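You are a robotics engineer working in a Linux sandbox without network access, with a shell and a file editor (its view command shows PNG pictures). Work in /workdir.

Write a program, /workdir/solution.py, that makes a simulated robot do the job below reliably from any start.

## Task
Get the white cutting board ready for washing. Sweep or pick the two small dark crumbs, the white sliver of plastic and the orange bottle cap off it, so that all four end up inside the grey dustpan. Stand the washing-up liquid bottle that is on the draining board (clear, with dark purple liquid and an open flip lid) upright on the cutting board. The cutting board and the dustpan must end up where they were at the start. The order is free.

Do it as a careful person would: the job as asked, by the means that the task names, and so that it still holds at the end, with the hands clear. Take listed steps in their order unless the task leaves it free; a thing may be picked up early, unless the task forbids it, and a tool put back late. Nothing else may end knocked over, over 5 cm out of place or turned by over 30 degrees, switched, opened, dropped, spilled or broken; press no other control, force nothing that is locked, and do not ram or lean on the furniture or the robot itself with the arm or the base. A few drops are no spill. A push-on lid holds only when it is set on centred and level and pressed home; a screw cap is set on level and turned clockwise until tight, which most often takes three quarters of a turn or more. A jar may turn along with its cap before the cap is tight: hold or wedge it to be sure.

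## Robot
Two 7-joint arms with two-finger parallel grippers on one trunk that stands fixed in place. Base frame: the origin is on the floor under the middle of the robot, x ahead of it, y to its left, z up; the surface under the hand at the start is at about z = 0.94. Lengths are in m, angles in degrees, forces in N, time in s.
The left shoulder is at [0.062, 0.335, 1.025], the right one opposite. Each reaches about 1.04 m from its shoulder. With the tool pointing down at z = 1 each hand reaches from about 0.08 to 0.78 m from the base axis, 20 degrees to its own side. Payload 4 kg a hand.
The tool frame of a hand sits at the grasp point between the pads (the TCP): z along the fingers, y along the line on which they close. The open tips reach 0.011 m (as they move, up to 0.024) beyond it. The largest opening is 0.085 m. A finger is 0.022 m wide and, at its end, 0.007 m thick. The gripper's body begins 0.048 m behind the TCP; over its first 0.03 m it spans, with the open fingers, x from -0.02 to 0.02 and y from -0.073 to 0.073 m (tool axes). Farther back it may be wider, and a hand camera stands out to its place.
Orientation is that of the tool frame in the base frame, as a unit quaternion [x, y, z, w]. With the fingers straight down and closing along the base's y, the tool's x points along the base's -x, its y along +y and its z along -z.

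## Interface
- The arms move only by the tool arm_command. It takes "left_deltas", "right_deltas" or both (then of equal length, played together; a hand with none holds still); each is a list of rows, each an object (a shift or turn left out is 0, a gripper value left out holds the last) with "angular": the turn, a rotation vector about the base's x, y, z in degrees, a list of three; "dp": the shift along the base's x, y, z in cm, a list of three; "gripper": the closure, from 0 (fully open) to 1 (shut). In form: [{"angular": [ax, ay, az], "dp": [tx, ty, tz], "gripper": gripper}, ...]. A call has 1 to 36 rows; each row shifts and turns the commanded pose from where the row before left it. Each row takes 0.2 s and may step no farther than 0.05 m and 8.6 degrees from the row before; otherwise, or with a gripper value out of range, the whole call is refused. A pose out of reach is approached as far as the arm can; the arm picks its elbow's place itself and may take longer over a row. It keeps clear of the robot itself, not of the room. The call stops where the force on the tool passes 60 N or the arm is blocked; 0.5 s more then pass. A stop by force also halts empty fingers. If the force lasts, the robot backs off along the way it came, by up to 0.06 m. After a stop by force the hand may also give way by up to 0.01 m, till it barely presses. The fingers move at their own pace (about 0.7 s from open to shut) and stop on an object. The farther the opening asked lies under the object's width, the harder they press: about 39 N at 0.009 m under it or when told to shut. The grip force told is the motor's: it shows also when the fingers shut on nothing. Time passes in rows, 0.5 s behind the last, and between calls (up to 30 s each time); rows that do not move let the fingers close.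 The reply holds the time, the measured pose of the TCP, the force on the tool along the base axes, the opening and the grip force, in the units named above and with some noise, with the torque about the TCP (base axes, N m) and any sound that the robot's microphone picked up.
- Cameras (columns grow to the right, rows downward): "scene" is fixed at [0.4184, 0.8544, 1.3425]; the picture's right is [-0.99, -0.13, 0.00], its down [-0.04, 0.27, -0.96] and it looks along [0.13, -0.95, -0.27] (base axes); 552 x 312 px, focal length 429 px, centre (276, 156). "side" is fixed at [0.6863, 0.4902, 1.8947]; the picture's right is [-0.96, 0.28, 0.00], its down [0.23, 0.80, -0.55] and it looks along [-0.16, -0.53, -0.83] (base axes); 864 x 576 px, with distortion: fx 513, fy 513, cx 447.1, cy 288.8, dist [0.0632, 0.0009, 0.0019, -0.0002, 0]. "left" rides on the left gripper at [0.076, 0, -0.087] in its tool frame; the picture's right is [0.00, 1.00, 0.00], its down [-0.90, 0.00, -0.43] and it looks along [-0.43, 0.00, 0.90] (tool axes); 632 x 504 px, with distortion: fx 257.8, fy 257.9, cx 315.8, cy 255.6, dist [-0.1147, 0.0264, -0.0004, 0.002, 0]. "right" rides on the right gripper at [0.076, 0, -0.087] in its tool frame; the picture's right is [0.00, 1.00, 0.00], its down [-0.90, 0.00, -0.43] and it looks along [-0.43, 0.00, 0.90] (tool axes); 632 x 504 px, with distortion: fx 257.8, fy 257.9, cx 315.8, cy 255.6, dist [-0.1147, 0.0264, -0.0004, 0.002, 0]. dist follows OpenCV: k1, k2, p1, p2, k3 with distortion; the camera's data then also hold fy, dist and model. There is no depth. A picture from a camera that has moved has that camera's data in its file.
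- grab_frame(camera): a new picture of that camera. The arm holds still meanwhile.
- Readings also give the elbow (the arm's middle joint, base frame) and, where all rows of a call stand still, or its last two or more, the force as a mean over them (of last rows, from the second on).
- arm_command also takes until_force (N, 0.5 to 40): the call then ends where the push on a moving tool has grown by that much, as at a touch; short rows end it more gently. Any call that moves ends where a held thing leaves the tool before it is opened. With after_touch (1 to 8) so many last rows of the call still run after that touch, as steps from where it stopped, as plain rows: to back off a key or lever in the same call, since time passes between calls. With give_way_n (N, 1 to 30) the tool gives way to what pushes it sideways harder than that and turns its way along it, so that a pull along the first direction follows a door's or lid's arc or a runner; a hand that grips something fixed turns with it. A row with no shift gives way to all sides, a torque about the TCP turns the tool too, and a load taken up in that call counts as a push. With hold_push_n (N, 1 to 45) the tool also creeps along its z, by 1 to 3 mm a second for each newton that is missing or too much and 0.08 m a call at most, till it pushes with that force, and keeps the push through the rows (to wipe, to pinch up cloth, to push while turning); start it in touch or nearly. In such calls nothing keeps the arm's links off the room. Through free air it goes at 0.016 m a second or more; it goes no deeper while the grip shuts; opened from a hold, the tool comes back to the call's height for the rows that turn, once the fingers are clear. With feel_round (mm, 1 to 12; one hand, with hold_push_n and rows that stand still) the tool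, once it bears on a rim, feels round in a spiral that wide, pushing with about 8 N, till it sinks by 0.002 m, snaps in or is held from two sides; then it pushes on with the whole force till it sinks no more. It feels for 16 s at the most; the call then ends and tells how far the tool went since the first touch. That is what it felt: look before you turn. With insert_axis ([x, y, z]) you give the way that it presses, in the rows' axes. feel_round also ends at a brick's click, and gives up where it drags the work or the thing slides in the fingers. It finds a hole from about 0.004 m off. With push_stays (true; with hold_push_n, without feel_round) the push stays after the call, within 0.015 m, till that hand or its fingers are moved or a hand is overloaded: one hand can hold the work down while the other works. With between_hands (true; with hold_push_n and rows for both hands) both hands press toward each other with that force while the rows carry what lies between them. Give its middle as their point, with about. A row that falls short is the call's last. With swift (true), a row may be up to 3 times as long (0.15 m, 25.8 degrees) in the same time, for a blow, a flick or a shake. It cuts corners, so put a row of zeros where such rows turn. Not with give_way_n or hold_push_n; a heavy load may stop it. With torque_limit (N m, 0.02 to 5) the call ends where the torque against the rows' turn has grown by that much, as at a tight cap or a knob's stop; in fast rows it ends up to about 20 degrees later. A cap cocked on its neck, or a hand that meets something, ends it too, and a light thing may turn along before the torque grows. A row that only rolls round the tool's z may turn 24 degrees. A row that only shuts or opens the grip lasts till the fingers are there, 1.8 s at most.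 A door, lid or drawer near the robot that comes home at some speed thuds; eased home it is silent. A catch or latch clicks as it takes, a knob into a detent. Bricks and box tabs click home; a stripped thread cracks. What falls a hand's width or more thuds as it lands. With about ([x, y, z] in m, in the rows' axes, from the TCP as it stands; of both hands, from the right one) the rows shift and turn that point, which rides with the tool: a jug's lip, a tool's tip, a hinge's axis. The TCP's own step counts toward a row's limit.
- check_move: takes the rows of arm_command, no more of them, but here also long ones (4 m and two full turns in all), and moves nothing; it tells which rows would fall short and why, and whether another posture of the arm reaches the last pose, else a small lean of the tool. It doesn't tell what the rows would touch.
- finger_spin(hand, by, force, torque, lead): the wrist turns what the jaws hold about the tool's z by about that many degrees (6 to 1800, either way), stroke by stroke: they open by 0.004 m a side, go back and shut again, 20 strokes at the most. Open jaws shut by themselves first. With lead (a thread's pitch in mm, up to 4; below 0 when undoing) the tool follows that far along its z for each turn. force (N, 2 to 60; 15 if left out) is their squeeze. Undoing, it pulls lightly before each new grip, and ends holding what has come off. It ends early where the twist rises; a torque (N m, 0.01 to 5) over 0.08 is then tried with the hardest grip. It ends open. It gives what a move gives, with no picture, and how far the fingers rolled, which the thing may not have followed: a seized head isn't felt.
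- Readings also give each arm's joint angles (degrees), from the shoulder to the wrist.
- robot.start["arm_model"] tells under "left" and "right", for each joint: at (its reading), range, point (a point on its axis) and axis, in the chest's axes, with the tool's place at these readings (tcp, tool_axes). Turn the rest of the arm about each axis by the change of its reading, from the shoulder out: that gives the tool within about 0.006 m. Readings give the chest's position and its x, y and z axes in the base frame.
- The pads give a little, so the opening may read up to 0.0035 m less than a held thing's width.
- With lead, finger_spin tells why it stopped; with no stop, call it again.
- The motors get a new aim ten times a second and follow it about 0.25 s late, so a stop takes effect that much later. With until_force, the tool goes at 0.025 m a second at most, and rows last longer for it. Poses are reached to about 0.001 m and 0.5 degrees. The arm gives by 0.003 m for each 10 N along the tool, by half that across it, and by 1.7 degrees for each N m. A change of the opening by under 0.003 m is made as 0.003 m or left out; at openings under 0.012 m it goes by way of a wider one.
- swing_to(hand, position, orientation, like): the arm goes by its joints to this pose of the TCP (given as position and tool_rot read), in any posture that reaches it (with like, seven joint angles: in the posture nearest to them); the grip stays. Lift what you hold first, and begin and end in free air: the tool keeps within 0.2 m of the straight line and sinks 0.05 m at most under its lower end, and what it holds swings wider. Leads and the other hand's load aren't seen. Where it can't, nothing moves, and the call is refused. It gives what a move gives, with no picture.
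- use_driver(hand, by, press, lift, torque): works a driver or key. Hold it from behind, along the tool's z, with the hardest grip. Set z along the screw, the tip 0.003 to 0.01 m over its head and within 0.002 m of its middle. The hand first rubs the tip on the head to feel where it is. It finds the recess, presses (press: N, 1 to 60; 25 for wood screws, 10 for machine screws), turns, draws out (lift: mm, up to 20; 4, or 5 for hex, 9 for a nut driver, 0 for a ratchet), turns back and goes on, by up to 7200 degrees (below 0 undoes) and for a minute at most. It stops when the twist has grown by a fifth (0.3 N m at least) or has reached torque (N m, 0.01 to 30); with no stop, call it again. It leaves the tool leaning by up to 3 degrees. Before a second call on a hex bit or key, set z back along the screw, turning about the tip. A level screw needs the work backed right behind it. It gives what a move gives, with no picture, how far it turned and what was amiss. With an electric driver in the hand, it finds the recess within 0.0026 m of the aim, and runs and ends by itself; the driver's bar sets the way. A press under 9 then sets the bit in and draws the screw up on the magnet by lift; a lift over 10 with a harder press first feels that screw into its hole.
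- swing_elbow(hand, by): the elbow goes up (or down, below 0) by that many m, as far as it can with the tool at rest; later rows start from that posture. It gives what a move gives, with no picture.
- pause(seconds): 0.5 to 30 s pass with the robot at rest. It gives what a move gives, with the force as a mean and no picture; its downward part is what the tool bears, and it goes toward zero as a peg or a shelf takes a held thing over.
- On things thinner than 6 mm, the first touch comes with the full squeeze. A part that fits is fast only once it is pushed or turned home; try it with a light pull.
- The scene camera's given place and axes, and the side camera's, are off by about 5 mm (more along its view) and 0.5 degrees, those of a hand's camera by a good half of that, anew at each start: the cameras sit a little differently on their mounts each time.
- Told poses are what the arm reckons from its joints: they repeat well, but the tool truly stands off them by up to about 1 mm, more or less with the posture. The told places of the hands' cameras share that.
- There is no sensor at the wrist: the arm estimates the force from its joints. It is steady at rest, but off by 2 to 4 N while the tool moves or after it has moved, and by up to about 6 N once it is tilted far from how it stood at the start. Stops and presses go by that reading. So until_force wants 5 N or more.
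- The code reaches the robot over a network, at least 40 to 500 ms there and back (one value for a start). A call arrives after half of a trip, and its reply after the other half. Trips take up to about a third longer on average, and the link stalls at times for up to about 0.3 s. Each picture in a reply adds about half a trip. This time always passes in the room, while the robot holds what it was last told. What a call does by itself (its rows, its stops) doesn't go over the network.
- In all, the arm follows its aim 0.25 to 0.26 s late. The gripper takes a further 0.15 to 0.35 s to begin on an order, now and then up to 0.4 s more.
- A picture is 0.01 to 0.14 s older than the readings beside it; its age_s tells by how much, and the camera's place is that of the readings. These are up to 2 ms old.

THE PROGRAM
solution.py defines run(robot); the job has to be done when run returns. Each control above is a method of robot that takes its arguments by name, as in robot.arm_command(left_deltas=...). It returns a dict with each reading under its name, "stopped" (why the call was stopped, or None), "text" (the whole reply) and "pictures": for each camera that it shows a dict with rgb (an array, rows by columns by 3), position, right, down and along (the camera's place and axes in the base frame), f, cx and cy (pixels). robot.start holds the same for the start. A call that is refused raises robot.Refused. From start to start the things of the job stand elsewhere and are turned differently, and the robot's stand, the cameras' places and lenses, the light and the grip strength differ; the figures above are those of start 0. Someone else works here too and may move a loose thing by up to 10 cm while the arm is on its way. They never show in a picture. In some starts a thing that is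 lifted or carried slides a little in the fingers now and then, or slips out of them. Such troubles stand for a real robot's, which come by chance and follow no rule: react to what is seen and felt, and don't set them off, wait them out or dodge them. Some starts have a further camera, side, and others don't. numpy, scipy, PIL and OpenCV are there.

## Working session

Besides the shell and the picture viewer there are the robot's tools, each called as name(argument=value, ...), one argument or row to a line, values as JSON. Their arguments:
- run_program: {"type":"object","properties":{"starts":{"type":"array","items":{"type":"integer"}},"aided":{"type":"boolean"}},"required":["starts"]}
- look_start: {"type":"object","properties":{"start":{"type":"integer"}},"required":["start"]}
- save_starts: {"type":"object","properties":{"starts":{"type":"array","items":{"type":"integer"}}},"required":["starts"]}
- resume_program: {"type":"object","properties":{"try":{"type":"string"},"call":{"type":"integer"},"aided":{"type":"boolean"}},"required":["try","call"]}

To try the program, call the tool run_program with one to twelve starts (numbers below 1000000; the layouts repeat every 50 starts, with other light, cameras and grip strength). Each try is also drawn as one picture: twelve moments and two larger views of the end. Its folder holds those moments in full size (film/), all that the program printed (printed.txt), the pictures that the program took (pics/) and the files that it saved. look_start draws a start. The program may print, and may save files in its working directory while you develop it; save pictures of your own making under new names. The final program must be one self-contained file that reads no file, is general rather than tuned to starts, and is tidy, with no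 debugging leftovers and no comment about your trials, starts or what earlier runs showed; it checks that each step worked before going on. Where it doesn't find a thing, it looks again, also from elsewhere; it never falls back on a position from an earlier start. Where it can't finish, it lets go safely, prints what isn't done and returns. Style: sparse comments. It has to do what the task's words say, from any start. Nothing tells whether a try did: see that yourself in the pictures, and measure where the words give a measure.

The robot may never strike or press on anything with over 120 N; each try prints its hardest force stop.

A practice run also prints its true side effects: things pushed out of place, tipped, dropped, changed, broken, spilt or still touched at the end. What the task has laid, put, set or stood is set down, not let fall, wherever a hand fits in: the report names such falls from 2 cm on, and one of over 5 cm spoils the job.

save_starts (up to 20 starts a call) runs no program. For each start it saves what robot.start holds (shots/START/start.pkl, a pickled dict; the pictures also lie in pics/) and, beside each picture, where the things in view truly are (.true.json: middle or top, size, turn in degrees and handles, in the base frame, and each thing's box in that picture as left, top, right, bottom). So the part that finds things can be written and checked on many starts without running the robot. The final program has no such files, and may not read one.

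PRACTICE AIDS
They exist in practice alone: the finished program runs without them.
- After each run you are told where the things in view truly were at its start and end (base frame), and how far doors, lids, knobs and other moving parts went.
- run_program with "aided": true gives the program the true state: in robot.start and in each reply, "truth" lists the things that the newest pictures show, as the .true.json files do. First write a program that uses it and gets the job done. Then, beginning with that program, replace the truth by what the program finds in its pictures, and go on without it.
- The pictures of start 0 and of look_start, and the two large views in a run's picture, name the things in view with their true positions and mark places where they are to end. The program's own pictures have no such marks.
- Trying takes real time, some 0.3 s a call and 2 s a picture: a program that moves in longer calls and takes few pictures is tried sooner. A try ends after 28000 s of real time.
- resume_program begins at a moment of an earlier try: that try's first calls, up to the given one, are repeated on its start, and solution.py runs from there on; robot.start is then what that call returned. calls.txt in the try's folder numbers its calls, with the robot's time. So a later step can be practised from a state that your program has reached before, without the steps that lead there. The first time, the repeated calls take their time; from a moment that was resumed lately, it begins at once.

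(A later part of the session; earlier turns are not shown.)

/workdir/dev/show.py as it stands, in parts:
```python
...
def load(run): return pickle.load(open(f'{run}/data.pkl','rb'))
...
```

run_program(
  starts=[262,263,264,265,266,267,268,269,270,271,272,273],
  aided=false,
)

```text
start 262: the program ran to its end; ended at 223 s after 134 calls; force stops 0; side effects: none; picture: runs/024_start262/film.png
truly, at the start (base frame, m): crumb middle [0.482, 0.09, 0.954], turned -90.0 degrees; dustpan middle [0.731, -0.371, 0.972], turned 160.0 degrees; crumb middle [0.461, 0.03, 0.954], turned -90.0 degrees; plastic scrap middle [0.469, -0.05, 0.955], turned -90.0 degrees; plant feed bottle cap middle [0.56, 0.06, 0.963], turned -90.0 degrees; washing-up liquid bottle middle [0.601, 0.244, 1.041], turned -16.0 degrees; plastic board middle [0.5, 0.03, 0.945], turned -90.0 degrees; washing-up liquid bottle flip lid middle [0.593, 0.216, 1.146], turned to 176.0 degrees (shut 0.0, open 185.0); washing-up liquid bottle cap middle [0.601, 0.244, 1.143], turned -16.0 degrees
truly, at the end (base frame, m): crumb middle [0.686, -0.353, 0.947], turned -89.0 degrees; dustpan middle [0.731, -0.371, 0.972], turned 160.0 degrees; crumb middle [0.723, -0.368, 0.946], turned -105.0 degrees; plastic scrap middle [0.722, -0.314, 0.948], turned -90.0 degrees; plant feed bottle cap middle [0.689, -0.408, 0.956], turned -91.0 degrees; washing-up liquid bottle middle [0.503, 0.051, 1.052], turned -1.0 degrees; plastic board middle [0.5, 0.03, 0.945], turned -90.0 degrees; washing-up liquid bottle flip lid middle [0.502, 0.023, 1.157], turned to 176.2 degrees (shut 0.0, open 185.0); washing-up liquid bottle cap middle [0.503, 0.051, 1.154], turned -1.0 degrees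; sponge middle [0.71, 0.03, 0.956]; kitchen light switch middle [0.885, 0.041, 1.281], turned to 5.0 degrees (shut -5.0, open 5.0)
truly, parts that move: washing-up liquid bottle flip lid turns from 0 (shut) to 185 (open) degrees: 176 at the start, 176 to 176.2 on the way, 176.2 at the end; kitchen light switch turns from -5 (shut) to 5 (open) degrees: 5 at the start, 5 to 5 on the way, 5 at the end; tap spout turns from -75 (shut) to 75 (open) degrees: -27.8 at the start, -27.8 to -27.8 on the way, -27.8 at the end; tap lever turns from 0 (shut) to 26 (open) degrees: -0 at the start, -0 to -0 on the way, -0 at the end; tap temperature swivel turns from -45 (shut) to 45 (open) degrees: 0 at the start, 0 to 0 on the way, 0 at the end

start 263: the program ran to its end; ended at 342 s after 171 calls; force stops 0; side effects: none; picture: runs/024_start263/film.png
truly, at the start (base frame, m): crumb middle [0.483, 0.14, 0.954], turned -90.0 degrees; dustpan middle [0.668, -0.313, 0.972], turned -155.0 degrees; crumb middle [0.461, 0.08, 0.954], turned -90.0 degrees; plastic scrap middle [0.47, 0.0, 0.955], turned -90.0 degrees; plant feed bottle cap middle [0.56, 0.11, 0.963], turned -90.0 degrees; washing-up liquid bottle middle [0.732, 0.317, 1.041], turned 151.0 degrees; plastic board middle [0.5, 0.08, 0.945], turned -90.0 degrees; washing-up liquid bottle cap middle [0.732, 0.317, 1.143], turned 151.0 degrees; sponge middle [0.71, 0.08, 0.956]; washing-up liquid bottle flip lid middle [0.746, 0.342, 1.146], turned to 176.0 degrees (shut 0.0, open 185.0)
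truly, at the end (base frame, m): crumb middle [0.618, -0.338, 0.946], turned -6.0 degrees; dustpan middle [0.668, -0.313, 0.972], turned -155.0 degrees; plastic scrap middle [0.624, -0.284, 0.948], turned -91.0 degrees; plant feed bottle cap middle [0.665, -0.371, 0.956], turned -91.0 degrees; washing-up liquid bottle middle [0.505, 0.096, 1.052], turned 109.0 degrees; plastic board middle [0.5, 0.08, 0.945], turned -90.0 degrees; washing-up liquid bottle cap middle [0.505, 0.096, 1.154], turned 109.0 degrees; washing-up liquid bottle flip lid middle [0.532, 0.105, 1.157], turned to 176.3 degrees (shut 0.0, open 185.0); sponge middle [0.71, 0.08, 0.956]; kitchen light switch middle [0.885, 0.091, 1.281], turned to 5.0 degrees (shut -5.0, open 5.0)
truly, parts that move: washing-up liquid bottle flip lid turns from 0 (shut) to 185 (open) degrees: 176 at the start, 176 to 176.3 on the way, 176.3 at the end; kitchen light switch turns from -5 (shut) to 5 (open) degrees: 5 at the start, 5 to 5 on the way, 5 at the end; tap lever turns from 0 (shut) to 26 (open) degrees: -0 at the start, -0 to -0 on the way, -0 at the end; tap spout turns from -75 (shut) to 75 (open) degrees: -27.8 at the start, -27.8 to -27.8 on the way, -27.8 at the end; tap temperature swivel turns from -45 (shut) to 45 (open) degrees: 0 at the start, 0 to 0 on the way, 0 at the end

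start 264: the program ran to its end; ended at 206 s after 143 calls; force stops 0; side effects: none; picture: runs/024_start264/film.png
truly, at the start (base frame, m): crumb middle [0.482, 0.09, 0.954], turned -90.0 degrees; dustpan middle [0.554, -0.28, 0.972], turned 171.0 degrees; crumb middle [0.461, 0.03, 0.954], turned -90.0 degrees; plastic scrap middle [0.469, -0.05, 0.955], turned -90.0 degrees; plant feed bottle cap middle [0.56, 0.06, 0.963], turned -90.0 degrees; washing-up liquid bottle middle [0.854, 0.218, 1.041], turned 20.0 degrees; plastic board middle [0.5, 0.03, 0.945], turned -90.0 degrees
truly, at the end (base frame, m): crumb middle [0.509, -0.27, 0.947], turned -88.0 degrees; dustpan middle [0.554, -0.28, 0.972], turned 171.0 degrees; crumb middle [0.537, -0.282, 0.946], turned 3.0 degrees; plastic scrap middle [0.537, -0.224, 0.948], turned -90.0 degrees; plant feed bottle cap middle [0.521, -0.324, 0.956], turned -91.0 degrees; washing-up liquid bottle middle [0.502, 0.05, 1.052], turned -50.0 degrees; plastic board middle [0.5, 0.03, 0.945], turned -90.0 degrees; washing-up liquid bottle cap middle [0.502, 0.05, 1.154], turned -50.0 degrees; washing-up liquid bottle flip lid middle [0.48, 0.032, 1.157], turned to 176.2 degrees (shut 0.0, open 185.0); sponge middle [0.71, 0.03, 0.956]; kitchen light switch middle [0.885, 0.041, 1.281], turned to 5.0 degrees (shut -5.0, open 5.0)
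truly, parts that move: washing-up liquid bottle flip lid turns from 0 (shut) to 185 (open) degrees: 176 at the start, 176 to 176.2 on the way, 176.2 at the end; kitchen light switch turns from -5 (shut) to 5 (open) degrees: 5 at the start, 5 to 5 on the way, 5 at the end; tap lever turns from 0 (shut) to 26 (open) degrees: -0 at the start, -0 to -0 on the way, -0 at the end; tap temperature swivel turns from -45 (shut) to 45 (open) degrees: 0 at the start, 0 to 0 on the way, 0 at the end; tap spout turns from -75 (shut) to 75 (open) degrees: -27.8 at the start, -27.8 to -27.8 on the way, -27.8 at the end

start 265: the program ran to its end; ended at 201 s after 130 calls; force stops 0; side effects: none; picture: runs/024_start265/film.png
truly, at the start (base frame, m): crumb middle [0.482, 0.04, 0.954], turned -90.0 degrees; dustpan middle [0.62, -0.39, 0.972], turned -13.0 degrees; crumb middle [0.461, -0.02, 0.954], turned -90.0 degrees; plastic scrap middle [0.469, -0.1, 0.955], turned -90.0 degrees; plant feed bottle cap middle [0.56, 0.01, 0.963], turned -90.0 degrees; washing-up liquid bottle middle [0.664, 0.248, 1.041], turned 71.0 degrees; plastic board middle [0.5, -0.02, 0.945], turned -90.0 degrees; washing-up liquid bottle cap middle [0.664, 0.248, 1.143], turned 71.0 degrees; washing-up liquid bottle flip lid middle [0.691, 0.238, 1.146], turned to 176.0 degrees (shut 0.0, open 185.0)
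truly, at the end (base frame, m): crumb middle [0.684, -0.392, 0.947], turned 158.0 degrees; dustpan middle [0.62, -0.39, 0.972], turned -13.0 degrees; crumb middle [0.642, -0.318, 0.946], turned 3.0 degrees; plastic scrap middle [0.637, -0.451, 0.948], turned -88.0 degrees; plant feed bottle cap middle [0.658, -0.347, 0.956], turned -90.0 degrees; washing-up liquid bottle middle [0.501, -0.004, 1.052], turned 36.0 degrees; plastic board middle [0.5, -0.02, 0.945], turned -90.0 degrees; washing-up liquid bottle cap middle [0.501, -0.004, 1.154], turned 36.0 degrees; washing-up liquid bottle flip lid middle [0.518, -0.028, 1.157], turned to 176.2 degrees (shut 0.0, open 185.0); sponge middle [0.71, -0.02, 0.956]; kitchen light switch middle [0.885, -0.009, 1.281], turned to 5.0 degrees (shut -5.0, open 5.0); tap lever middle [0.749, 0.464, 1.25], turned to -0.0 degrees (shut 0.0, open 26.0)
truly, parts that move: washing-up liquid bottle flip lid turns from 0 (shut) to 185 (open) degrees: 176 at the start, 176 to 176.2 on the way, 176.2 at the end; kitchen light switch turns from -5 (shut) to 5 (open) degrees: 5 at the start, 5 to 5 on the way, 5 at the end; tap lever turns from 0 (shut) to 26 (open) degrees: -0 at the start, -0 to -0 on the way, -0 at the end; tap spout turns from -75 (shut) to 75 (open) degrees: -27.8 at the start, -27.8 to -27.8 on the way, -27.8 at the end; tap temperature swivel turns from -45 (shut) to 45 (open) degrees: 0 at the start, 0 to 0 on the way, 0 at the end

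start 266: the program ran to its end; ended at 224 s after 136 calls; force stops 0; side effects: none; picture: runs/024_start266/film.png
truly, at the start (base frame, m): crumb middle [0.482, 0.09, 0.954], turned -90.0 degrees; dustpan middle [0.518, -0.344, 0.972], turned 49.0 degrees; crumb middle [0.461, 0.03, 0.954], turned -90.0 degrees; plastic scrap middle [0.469, -0.05, 0.955], turned -90.0 degrees; plant feed bottle cap middle [0.56, 0.06, 0.963], turned -90.0 degrees; washing-up liquid bottle middle [0.69, 0.252, 1.041], turned -160.0 degrees; plastic board middle [0.5, 0.03, 0.945], turned -90.0 degrees; washing-up liquid bottle flip lid middle [0.68, 0.279, 1.146], turned to 176.0 degrees (shut 0.0, open 185.0); washing-up liquid bottle cap middle [0.69, 0.252, 1.143], turned -160.0 degrees
truly, at the end (base frame, m): crumb middle [0.544, -0.313, 0.947], turned -89.0 degrees; dustpan middle [0.518, -0.344, 0.972], turned 49.0 degrees; crumb middle [0.548, -0.278, 0.947], turned -92.0 degrees; plastic scrap middle [0.574, -0.355, 0.948], turned -90.0 degrees; plant feed bottle cap middle [0.499, -0.289, 0.956], turned -91.0 degrees; washing-up liquid bottle middle [0.5, 0.047, 1.052], turned 163.0 degrees; plastic board middle [0.5, 0.03, 0.945], turned -90.0 degrees; washing-up liquid bottle flip lid middle [0.508, 0.075, 1.157], turned to 176.2 degrees (shut 0.0, open 185.0); washing-up liquid bottle cap middle [0.5, 0.047, 1.154], turned 163.0 degrees; sponge middle [0.71, 0.03, 0.956]; kitchen light switch middle [0.885, 0.041, 1.281], turned to 5.0 degrees (shut -5.0, open 5.0)
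truly, parts that move: washing-up liquid bottle flip lid turns from 0 (shut) to 185 (open) degrees: 176 at the start, 176 to 176.2 on the way, 176.2 at the end; kitchen light switch turns from -5 (shut) to 5 (open) degrees: 5 at the start, 5 to 5 on the way, 5 at the end; tap lever turns from 0 (shut) to 26 (open) degrees: -0 at the start, -0 to -0 on the way, -0 at the end; tap temperature swivel turns from -45 (shut) to 45 (open) degrees: 0 at the start, 0 to 0 on the way, 0 at the end; tap spout turns from -75 (shut) to 75 (open) degrees: -27.8 at the start, -27.8 to -27.8 on the way, -27.8 at the end

start 267: the program ran to its end; ended at 235 s after 138 calls; force stops 0; side effects: none; picture: runs/024_start267/film.png
truly, at the start (base frame, m): crumb middle [0.532, 0.04, 0.954], turned -90.0 degrees; dustpan middle [0.544, -0.466, 0.972], turned 2.0 degrees; crumb middle [0.511, -0.02, 0.954], turned -90.0 degrees; plastic scrap middle [0.519, -0.1, 0.955], turned -90.0 degrees; plant feed bottle cap middle [0.61, 0.01, 0.963], turned -90.0 degrees; washing-up liquid bottle middle [0.765, 0.237, 1.041], turned 43.0 degrees; plastic board middle [0.55, -0.02, 0.945], turned -90.0 degrees; washing-up liquid bottle cap middle [0.765, 0.237, 1.143], turned 43.0 degrees; washing-up liquid bottle flip lid middle [0.784, 0.216, 1.146], turned to 176.0 degrees (shut 0.0, open 185.0)
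truly, at the end (base frame, m): crumb middle [0.584, -0.463, 0.947], turned -88.0 degrees; dustpan middle [0.544, -0.466, 0.972], turned 2.0 degrees; plastic scrap middle [0.574, -0.52, 0.948], turned -90.0 degrees; plant feed bottle cap middle [0.571, -0.414, 0.956], turned -90.0 degrees; washing-up liquid bottle middle [0.55, -0.001, 1.052], turned 0.0 degrees; plastic board middle [0.55, -0.02, 0.945], turned -90.0 degrees; washing-up liquid bottle cap middle [0.55, -0.001, 1.154], turned 0.0 degrees; washing-up liquid bottle flip lid middle [0.55, -0.03, 1.157], turned to 176.2 degrees (shut 0.0, open 185.0); sponge middle [0.76, -0.02, 0.956]; kitchen light switch middle [0.935, -0.009, 1.281], turned to 5.0 degrees (shut -5.0, open 5.0)
truly, parts that move: washing-up liquid bottle flip lid turns from 0 (shut) to 185 (open) degrees: 176 at the start, 176 to 176.2 on the way, 176.2 at the end; kitchen light switch turns from -5 (shut) to 5 (open) degrees: 5 at the start, 5 to 5 on the way, 5 at the end; tap lever turns from 0 (shut) to 26 (open) degrees: -0 at the start, -0 to -0 on the way, -0 at the end; tap temperature swivel turns from -45 (shut) to 45 (open) degrees: 0 at the start, 0 to 0 on the way, 0 at the end; tap spout turns from -75 (shut) to 75 (open) degrees: -27.8 at the start, -27.8 to -27.8 on the way, -27.8 at the end

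start 268: the program ran to its end; ended at 207 s after 143 calls; force stops 0; side effects: none; picture: runs/024_start268/film.png
truly, at the start (base frame, m): crumb middle [0.482, 0.09, 0.954], turned -90.0 degrees; dustpan middle [0.726, -0.394, 0.972], turned 154.0 degrees; crumb middle [0.461, 0.03, 0.954], turned -90.0 degrees; plastic scrap middle [0.469, -0.05, 0.955], turned -90.0 degrees; plant feed bottle cap middle [0.56, 0.06, 0.963], turned -90.0 degrees; washing-up liquid bottle middle [0.816, 0.189, 1.041], turned -148.0 degrees; plastic board middle [0.5, 0.03, 0.945], turned -90.0 degrees
truly, at the end (base frame, m): crumb middle [0.682, -0.373, 0.947], turned -90.0 degrees; dustpan middle [0.726, -0.394, 0.972], turned 154.0 degrees; plastic scrap middle [0.721, -0.334, 0.948], turned -89.0 degrees; plant feed bottle cap middle [0.677, -0.425, 0.956], turned -92.0 degrees; washing-up liquid bottle middle [0.501, 0.051, 1.052], turned 165.0 degrees; plastic board middle [0.5, 0.03, 0.945], turned -90.0 degrees; washing-up liquid bottle flip lid middle [0.508, 0.078, 1.157], turned to 176.2 degrees (shut 0.0, open 185.0); washing-up liquid bottle cap middle [0.501, 0.051, 1.154], turned 165.0 degrees; sponge middle [0.71, 0.03, 0.956]; kitchen light switch middle [0.885, 0.041, 1.281], turned to 5.0 degrees (shut -5.0, open 5.0); tap lever middle [0.749, 0.514, 1.25], turned to -0.0 degrees (shut 0.0, open 26.0)
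truly, parts that move: washing-up liquid bottle flip lid turns from 0 (shut) to 185 (open) degrees: 176 at the start, 176 to 176.2 on the way, 176.2 at the end; kitchen light switch turns from -5 (shut) to 5 (open) degrees: 5 at the start, 5 to 5 on the way, 5 at the end; tap lever turns from 0 (shut) to 26 (open) degrees: -0 at the start, -0 to -0 on the way, -0 at the end; tap temperature swivel turns from -45 (shut) to 45 (open) degrees: 0 at the start, 0 to 0 on the way, 0 at the end; tap spout turns from -75 (shut) to 75 (open) degrees: -27.8 at the start, -27.8 to -27.8 on the way, -27.8 at the end

start 269: the program ran to its end; ended at 205 s after 134 calls; force stops 0; side effects: none; picture: runs/024_start269/film.png
truly, at the start (base frame, m): crumb middle [0.482, 0.09, 0.954], turned -90.0 degrees; dustpan middle [0.682, -0.369, 0.972], turned 154.0 degrees; crumb middle [0.461, 0.03, 0.954], turned -90.0 degrees; plastic scrap middle [0.469, -0.05, 0.955], turned -90.0 degrees; plant feed bottle cap middle [0.56, 0.06, 0.963], turned -90.0 degrees; washing-up liquid bottle middle [0.457, 0.253, 1.041], turned -48.0 degrees; plastic board middle [0.5, 0.03, 0.945], turned -90.0 degrees; washing-up liquid bottle flip lid middle [0.436, 0.234, 1.146], turned to 176.0 degrees (shut 0.0, open 185.0); washing-up liquid bottle cap middle [0.457, 0.253, 1.143], turned -48.0 degrees; sponge middle [0.71, 0.03, 0.956]
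truly, at the end (base frame, m): crumb middle [0.651, -0.352, 0.947], turned -92.0 degrees; dustpan middle [0.682, -0.369, 0.972], turned 154.0 degrees; plastic scrap middle [0.682, -0.312, 0.948], turned -90.0 degrees; plant feed bottle cap middle [0.636, -0.403, 0.956], turned -91.0 degrees; washing-up liquid bottle middle [0.502, 0.047, 1.052], turned -47.0 degrees; plastic board middle [0.5, 0.03, 0.945], turned -90.0 degrees; washing-up liquid bottle flip lid middle [0.481, 0.028, 1.157], turned to 176.1 degrees (shut 0.0, open 185.0); washing-up liquid bottle cap middle [0.502, 0.047, 1.154], turned -47.0 degrees; sponge middle [0.71, 0.03, 0.956]; kitchen light switch middle [0.885, 0.041, 1.281], turned to 5.0 degrees (shut -5.0, open 5.0)
truly, parts that move: washing-up liquid bottle flip lid turns from 0 (shut) to 185 (open) degrees: 176 at the start, 176 to 176.1 on the way, 176.1 at the end; kitchen light switch turns from -5 (shut) to 5 (open) degrees: 5 at the start, 5 to 5 on the way, 5 at the end; tap spout turns from -75 (shut) to 75 (open) degrees: -27.8 at the start, -27.8 to -27.8 on the way, -27.8 at the end; tap lever turns from 0 (shut) to 26 (open) degrees: -0 at the start, -0 to -0 on the way, -0 at the end; tap temperature swivel turns from -45 (shut) to 45 (open) degrees: 0 at the start, 0 to 0 on the way, 0 at the end

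start 270: the program ran to its end; ended at 221 s after 141 calls; force stops 0; side effects: none; picture: runs/024_start270/film.png
truly, at the start (base frame, m): crumb middle [0.432, 0.09, 0.954], turned -90.0 degrees; dustpan middle [0.652, -0.406, 0.972], turned 143.0 degrees; crumb middle [0.411, 0.03, 0.954], turned -90.0 degrees; plastic scrap middle [0.419, -0.05, 0.955], turned -90.0 degrees; plant feed bottle cap middle [0.51, 0.06, 0.963], turned -90.0 degrees; washing-up liquid bottle middle [0.745, 0.264, 1.041], turned 0.0 degrees; plastic board middle [0.45, 0.03, 0.945], turned -90.0 degrees; washing-up liquid bottle flip lid middle [0.745, 0.235, 1.146], turned to 176.0 degrees (shut 0.0, open 185.0); sponge middle [0.66, 0.03, 0.956]; washing-up liquid bottle cap middle [0.745, 0.264, 1.143], turned 0.0 degrees
truly, at the end (base frame, m): crumb middle [0.623, -0.381, 0.947], turned -87.0 degrees; dustpan middle [0.652, -0.406, 0.972], turned 143.0 degrees; plastic scrap middle [0.663, -0.352, 0.948], turned -90.0 degrees; plant feed bottle cap middle [0.599, -0.428, 0.956], turned -96.0 degrees; washing-up liquid bottle middle [0.452, 0.049, 1.052], turned -56.0 degrees; plastic board middle [0.451, 0.03, 0.945], turned -90.0 degrees; washing-up liquid bottle cap middle [0.452, 0.049, 1.154], turned -56.0 degrees; washing-up liquid bottle flip lid middle [0.428, 0.033, 1.157], turned to 176.2 degrees (shut 0.0, open 185.0); sponge middle [0.66, 0.03, 0.956]; kitchen light switch middle [0.835, 0.041, 1.281], turned to 5.0 degrees (shut -5.0, open 5.0); tap lever middle [0.699, 0.514, 1.25], turned to -0.0 degrees (shut 0.0, open 26.0)
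truly, parts that move: washing-up liquid bottle flip lid turns from 0 (shut) to 185 (open) degrees: 176 at the start, 176 to 176.2 on the way, 176.2 at the end; tap lever turns from 0 (shut) to 26 (open) degrees: -0 at the start, -0 to -0 on the way, -0 at the end; tap spout turns from -75 (shut) to 75 (open) degrees: -27.8 at the start, -27.8 to -27.8 on the way, -27.8 at the end; kitchen light switch turns from -5 (shut) to 5 (open) degrees: 5 at the start, 5 to 5 on the way, 5 at the end; tap temperature swivel turns from -45 (shut) to 45 (open) degrees: 0 at the start, 0 to 0 on the way, 0 at the end

start 271: the program ran to its end; ended at 209 s after 134 calls; force stops 0; side effects: none; picture: runs/024_start271/film.png
truly, at the start (base frame, m): crumb middle [0.482, 0.09, 0.954], turned -90.0 degrees; dustpan middle [0.714, -0.39, 0.972], turned 178.0 degrees; crumb middle [0.461, 0.03, 0.954], turned -90.0 degrees; plastic scrap middle [0.469, -0.05, 0.955], turned -90.0 degrees; plant feed bottle cap middle [0.56, 0.06, 0.963], turned -90.0 degrees; washing-up liquid bottle middle [0.436, 0.323, 1.041], turned -101.0 degrees; plastic board middle [0.5, 0.03, 0.945], turned -90.0 degrees; washing-up liquid bottle flip lid middle [0.408, 0.328, 1.146], turned to 176.0 degrees (shut 0.0, open 185.0); washing-up liquid bottle cap middle [0.436, 0.323, 1.143], turned -101.0 degrees
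truly, at the end (base frame, m): crumb middle [0.679, -0.389, 0.947], turned -88.0 degrees; dustpan middle [0.714, -0.39, 0.972], turned 178.0 degrees; plastic scrap middle [0.691, -0.336, 0.948], turned -91.0 degrees; plant feed bottle cap middle [0.685, -0.44, 0.956], turned -92.0 degrees; washing-up liquid bottle middle [0.506, 0.055, 1.052], turned -102.0 degrees; plastic board middle [0.5, 0.03, 0.945], turned -90.0 degrees; washing-up liquid bottle flip lid middle [0.478, 0.061, 1.157], turned to 176.1 degrees (shut 0.0, open 185.0); washing-up liquid bottle cap middle [0.506, 0.055, 1.154], turned -102.0 degrees; sponge middle [0.71, 0.03, 0.956]; kitchen light switch middle [0.885, 0.041, 1.281], turned to 5.0 degrees (shut -5.0, open 5.0)
truly, parts that move: washing-up liquid bottle flip lid turns from 0 (shut) to 185 (open) degrees: 176 at the start, 176 to 176.1 on the way, 176.1 at the end; kitchen light switch turns from -5 (shut) to 5 (open) degrees: 5 at the start, 5 to 5 on the way, 5 at the end; tap spout turns from -75 (shut) to 75 (open) degrees: -27.8 at the start, -27.8 to -27.8 on the way, -27.8 at the end; tap lever turns from 0 (shut) to 26 (open) degrees: -0 at the start, -0 to -0 on the way, -0 at the end; tap temperature swivel turns from -45 (shut) to 45 (open) degrees: 0 at the start, 0 to 0 on the way, 0 at the end

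start 272: the program ran to its end; ended at 204 s after 130 calls; force stops 0; side effects: none; picture: runs/024_start272/film.png
truly, at the start (base frame, m): crumb middle [0.432, 0.09, 0.954], turned -90.0 degrees; dustpan middle [0.501, -0.319, 0.972], turned 93.0 degrees; crumb middle [0.411, 0.03, 0.954], turned -90.0 degrees; plastic scrap middle [0.419, -0.05, 0.955], turned -90.0 degrees; plant feed bottle cap middle [0.51, 0.06, 0.963], turned -90.0 degrees; washing-up liquid bottle middle [0.618, 0.153, 1.041], turned -165.0 degrees; plastic board middle [0.45, 0.03, 0.945], turned -90.0 degrees; washing-up liquid bottle flip lid middle [0.611, 0.181, 1.146], turned to 176.0 degrees (shut 0.0, open 185.0); washing-up liquid bottle cap middle [0.618, 0.153, 1.143], turned -165.0 degrees; sponge middle [0.66, 0.03, 0.956]
truly, at the end (base frame, m): crumb middle [0.504, -0.281, 0.947], turned -90.0 degrees; dustpan middle [0.501, -0.319, 0.972], turned 93.0 degrees; crumb middle [0.494, -0.313, 0.946], turned -98.0 degrees; plastic scrap middle [0.555, -0.289, 0.948], turned -88.0 degrees; plant feed bottle cap middle [0.442, -0.292, 0.956], turned -93.0 degrees; washing-up liquid bottle middle [0.46, 0.049, 1.052], turned 169.0 degrees; plastic board middle [0.45, 0.03, 0.945], turned -90.0 degrees; washing-up liquid bottle flip lid middle [0.465, 0.078, 1.157], turned to 176.1 degrees (shut 0.0, open 185.0); washing-up liquid bottle cap middle [0.46, 0.049, 1.154], turned 169.0 degrees; sponge middle [0.66, 0.03, 0.956]; kitchen light switch middle [0.835, 0.041, 1.281], turned to 5.0 degrees (shut -5.0, open 5.0); tap lever middle [0.699, 0.514, 1.25], turned to -0.0 degrees (shut 0.0, open 26.0)
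truly, parts that move: washing-up liquid bottle flip lid turns from 0 (shut) to 185 (open) degrees: 176 at the start, 176 to 176.1 on the way, 176.1 at the end; tap lever turns from 0 (shut) to 26 (open) degrees: -0 at the start, -0 to -0 on the way, -0 at the end; tap spout turns from -75 (shut) to 75 (open) degrees: -27.8 at the start, -27.8 to -27.8 on the way, -27.8 at the end; kitchen light switch turns from -5 (shut) to 5 (open) degrees: 5 at the start, 5 to 5 on the way, 5 at the end; tap temperature swivel turns from -45 (shut) to 45 (open) degrees: 0 at the start, 0 to 0 on the way, 0 at the end

start 273: the program ran to its end; ended at 196 s after 134 calls; force stops 0; side effects: none; picture: runs/024_start273/film.png
truly, at the start (base frame, m): crumb middle [0.532, 0.09, 0.954], turned -90.0 degrees; dustpan middle [0.614, -0.362, 0.972], turned 15.0 degrees; crumb middle [0.511, 0.03, 0.954], turned -90.0 degrees; plastic scrap middle [0.519, -0.05, 0.955], turned -90.0 degrees; plant feed bottle cap middle [0.61, 0.06, 0.963], turned -90.0 degrees; washing-up liquid bottle middle [0.715, 0.196, 1.041], turned 16.0 degrees; plastic board middle [0.55, 0.03, 0.945], turned -90.0 degrees; washing-up liquid bottle cap middle [0.715, 0.196, 1.143], turned 16.0 degrees; washing-up liquid bottle flip lid middle [0.723, 0.168, 1.146], turned to 176.0 degrees (shut 0.0, open 185.0)
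truly, at the end (base frame, m): crumb middle [0.653, -0.35, 0.947], turned -90.0 degrees; dustpan middle [0.614, -0.362, 0.972], turned 15.0 degrees; crumb middle [0.686, -0.363, 0.947], turned -104.0 degrees; plastic scrap middle [0.655, -0.407, 0.948], turned -89.0 degrees; plant feed bottle cap middle [0.63, -0.305, 0.956], turned -91.0 degrees; washing-up liquid bottle middle [0.551, 0.048, 1.052], turned -15.0 degrees; plastic board middle [0.55, 0.03, 0.945], turned -90.0 degrees; washing-up liquid bottle cap middle [0.551, 0.048, 1.154], turned -15.0 degrees; washing-up liquid bottle flip lid middle [0.544, 0.021, 1.157], turned to 176.1 degrees (shut 0.0, open 185.0); sponge middle [0.76, 0.03, 0.956]; kitchen light switch middle [0.935, 0.041, 1.281], turned to 5.0 degrees (shut -5.0, open 5.0)
truly, parts that move: washing-up liquid bottle flip lid turns from 0 (shut) to 185 (open) degrees: 176 at the start, 176 to 176.1 on the way, 176.1 at the end; kitchen light switch turns from -5 (shut) to 5 (open) degrees: 5 at the start, 5 to 5 on the way, 5 at the end; tap lever turns from 0 (shut) to 26 (open) degrees: -0 at the start, -0 to -0 on the way, -0 at the end; tap temperature swivel turns from -45 (shut) to 45 (open) degrees: 0 at the start, 0 to 0 on the way, 0 at the end; tap spout turns from -75 (shut) to 75 (open) degrees: -27.8 at the start, -27.8 to -27.8 on the way, -27.8 at the end
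```

```bash
cd /workdir && for r in runs/024_*; do echo $r $(cat $r/printed.txt); done; ls runs/024_start263/pics | head -100 | tr '\n' ' '; cat runs/024_start263/pics/$(ls runs/024_start263/pics | grep json | tail -1); head -5 runs/024_start263/calls.txt | cut -c1-200
```

```text
runs/024_start262
runs/024_start263
runs/024_start264
runs/024_start265
runs/024_start266
runs/024_start267
runs/024_start268
runs/024_start269
runs/024_start270
runs/024_start271
runs/024_start272
runs/024_start273
000_left.json 000_left.png 000_right.json 000_right.png 000_scene.json 000_scene.png 000_side.json 000_side.png 003_left.json 003_left.png 007_right.json 007_right.png 010_right.json 010_right.png 012_right.json 012_right.png 015_right.json 015_right.png 017_right.json 017_right.png 026_right.json 026_right.png 034_right.json 034_right.png 037_right.json 037_right.png 041_right.json 041_right.png 049_right.json 049_right.png 058_right.json 058_right.png 060_right.json 060_right.png 063_right.json 063_right.png 074_right.json 074_right.png 077_right.json 077_right.png 079_right.json 079_right.png 082_right.json 082_right.png 096_right.json 096_right.png 098_right.json 098_right.png 100_right.json 100_right.png 103_right.json 103_right.png 110_right.json 110_right.png 118_right.json 118_right.png 120_right.json 120_right.png 123_right.json 123_right.png 131_right.json 131_right.png 139_right.json 139_right.png 141_right.json 141_right.png 147_left.json 147_left.png 154_left.json 154_left.png 156_left.json 156_left.png 158_left.json 158_left.png 163_left.json 163_left.png 165_left.json 165_left.png 167_left.json 167_left.png 169_left.json 169_left.png 171_left.json 171_left.png 173_left.json 173_left.png 176_left.json 176_left.png 178_left.json 178_left.png 180_left.json 180_left.png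 182_left.json 182_left.png 184_left.json 184_left.png 186_left.json 186_left.png 188_left.json 188_left.png {"position": [0.4402, 0.2799, 1.1521], "right": [-0.9434, -0.3319, 0.001], "down": [-0.1927, 0.5454, -0.8158], "along": [0.2701, -0.7698, -0.5784], "f": 257.8, "cx": 315.8, "cy": 255.6, "fy": 257.9, "dist": [-0.1147, 0.0264, -0.0004, 0.002, 0], "model": "radial", "age_s": 0.031}1 1.2 s arm_command
2 3.1 s arm_command
3 3.5 s grab_frame
4 6.9 s arm_command
5 9.6 s arm_command
```

```bash
cd /workdir && cat > dev/ends.py <<'E'
import sys,glob,json,numpy as np,cv2
tiles=[]
for r in sorted(glob.glob('runs/%s_*'%sys.argv[1])):
    best=None
    for j in sorted(glob.glob(r+'/pics/*_right.json')):
        d=json.load(open(j))
        if d['position'][1]<-0.15 and 1.16<d['position'][2]<1.26 and d['along'][2]<-0.7: best=j
    im=cv2.imread(best[:-5]+'.png')[20:340,116:516]
    im=cv2.resize(im,(480,384),interpolation=cv2.INTER_CUBIC)
    cv2.putText(im,r[9:]+' '+best.split('/')[-1][:3],(5,20),0,0.7,(0,0,255),2); tiles.append(im)
while len(tiles)%4: tiles.append(tiles[0]*0)
cv2.imwrite('pics/ends_%s.png'%sys.argv[1],np.vstack([np.hstack(tiles[i:i+4]) for i in range(0,len(tiles),4)]))
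E
python dev/ends.py 024
```

```text
(no output)
```

View /workdir/pics/ends_024.png

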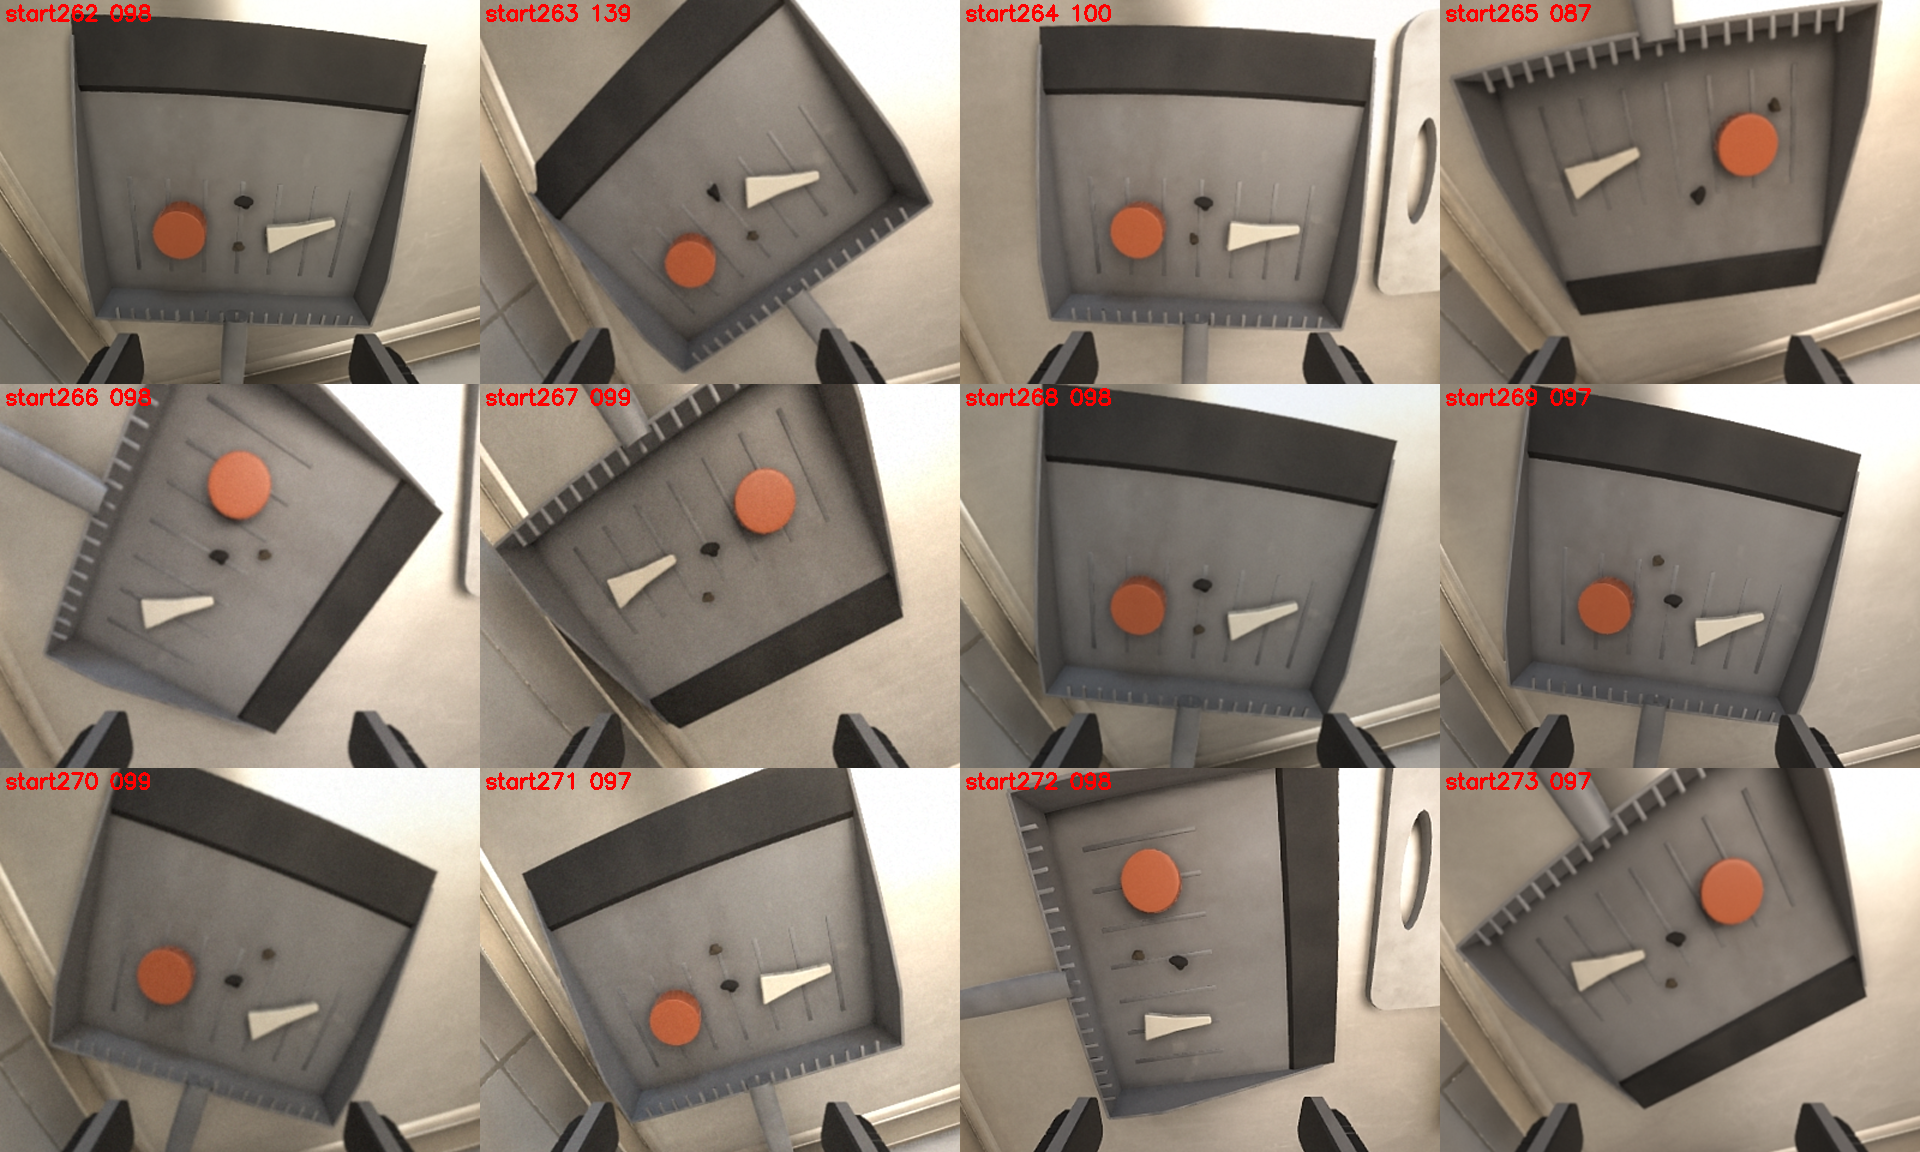

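```bash
cd /workdir && awk '{printf "%s ", $0; if (NR%6==0) print ""}' runs/024_start263/calls.txt | sed 's/arm_command/A/g; s/grab_frame/G/g' | cut -c1-220; grep -v -E '^[0-9]+ [0-9.]+ s (arm_command|grab_frame|swing_to)$' runs/024_start263/calls.txt | head -40; ls runs/024_start263
```

```text
1 1.2 s A 2 3.1 s A 3 3.5 s G 4 6.9 s A 5 9.6 s A 6 10.0 s G 
7 14.4 s A 8 14.8 s G 9 17.4 s A 10 17.8 s G 11 22.8 s A 12 23.2 s G 
13 26.7 s A 14 27.2 s G 15 29.0 s A 16 32.6 s A 17 34.8 s A 18 36.1 s A 
19 43.5 s A 20 44.0 s G 21 45.4 s A 22 48.4 s A 23 49.6 s A 24 51.1 s A 
25 52.7 s A 26 54.5 s A 27 55.0 s G 28 60.0 s A 29 60.4 s G 30 66.0 s A 
31 66.5 s G 32 68.3 s A 33 73.1 s A 34 75.5 s A 35 76.9 s A 36 82.9 s A 
37 83.3 s G 38 85.2 s A 39 88.0 s A 40 89.2 s A 41 90.7 s A 42 92.2 s A 
43 96.2 s A 44 96.7 s G 45 100.9 s A 46 101.3 s G 47 104.4 s A 48 104.8 s G 
49 106.7 s A 50 111.5 s A 51 113.6 s A 52 114.9 s A 53 121.0 s A 54 122.5 s A 
55 123.8 s A 56 126.5 s A 57 127.0 s G 58 131.9 s A 59 132.3 s G 60 136.6 s A 
61 137.0 s G 62 140.5 s A 63 140.9 s G 64 142.6 s A 65 148.1 s A 66 149.4 s A 
67 153.9 s A 68 155.7 s A 69 157.6 s A 70 158.9 s A 71 160.4 s A 72 162.0 s A 
73 167.8 s A 74 168.2 s G 75 172.4 s A 76 172.8 s G 77 175.9 s A 78 176.4 s G 
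79 180.5 s A 80 181.0 s G 81 182.9 s A 82 187.3 s A 83 189.6 s A 84 190.9 s A 
85 194.5 s A 86 194.9 s G 87 196.4 s A 88 199.5 s A 89 200.7 s A 90 202.2 s A 
91 203.8 s A 92 207.4 s A 93 207.8 s G 94 212.0 s A 95 212.4 s G 96 215.5 s A 
97 216.0 s G 98 218.0 s A 99 219.4 s A 100 224.2 s A 101 225.9 s A 102 227.8 s A 
103 234.9 s A 104 235.4 s G 105 236.8 s A 106 240.0 s A 107 241.2 s A 108 242.9 s A 
109 244.5 s A 110 246.3 s A 111 246.7 s G 112 251.0 s A 113 251.5 s G 114 255.3 s A 
115 256.7 s A 116 257.8 s A 117 261.3 s A 118 261.8 s G 119 263.8 s A 120 274.3 s swing_to 
121 279.4 s swing_to 122 280.6 s A 123 282.7 s A 124 283.2 s G 125 285.8 s A 126 286.3 s G 
127 288.1 s A 128 288.5 s G 129 291.3 s A 130 293.3 s A 131 294.6 s A 132 295.0 s G 
133 296.8 s A 134 297.3 s G 135 299.2 s A 136 299.6 s G 137 301.4 s A 138 301.9 s G 
139 303.6 s A 140 304.1 s G 141 305.5 s A 142 305.9 s G 143 307.3 s A 144 307.8 s G 
145 309.1 s A 146 309.6 s G 147 311.0 s A 148 311.4 s G 149 312.8 s A 150 313.3 s G 
151 314.7 s A 152 315.1 s G 153 316.5 s A 154 316.9 s G 155 318.3 s A 156 318.8 s G 
157 320.1 s A 158 320.6 s G 159 322.3 s A 160 322.8 s G 161 324.6 s A 162 325.1 s G 
163 326.9 s A 164 327.4 s G 165 329.2 s A 166 329.6 s G 167 333.0 s A 168 334.8 s A 
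169 337.2 s A 170 337.7 s G 171 341.3 s A 
calls.txt
film
film.png
pics
printed.txt
solution.py
```

```bash
cd /workdir && cat > dev/strip.py <<'E'
import sys,glob,json,numpy as np,cv2
r=sys.argv[1]; lo,hi=int(sys.argv[2]),int(sys.argv[3]); tiles=[]
for j in sorted(glob.glob(r+'/pics/*_right.png')+glob.glob(r+'/pics/*_left.png')):
    n=int(j.split('/')[-1][:3])
    if lo<=n<=hi:
        im=cv2.resize(cv2.imread(j)[0:400,66:566],(400,320),interpolation=cv2.INTER_AREA)
        cv2.putText(im,str(n),(5,20),0,0.7,(0,0,255),2); tiles.append(im)
while len(tiles)%4: tiles.append(tiles[0]*0)
cv2.imwrite('pics/strip.png',np.vstack([np.hstack(tiles[i:i+4]) for i in range(0,len(tiles),4)]))
E
python dev/strip.py runs/024_start263 58 125
```

```text
(no output)
```

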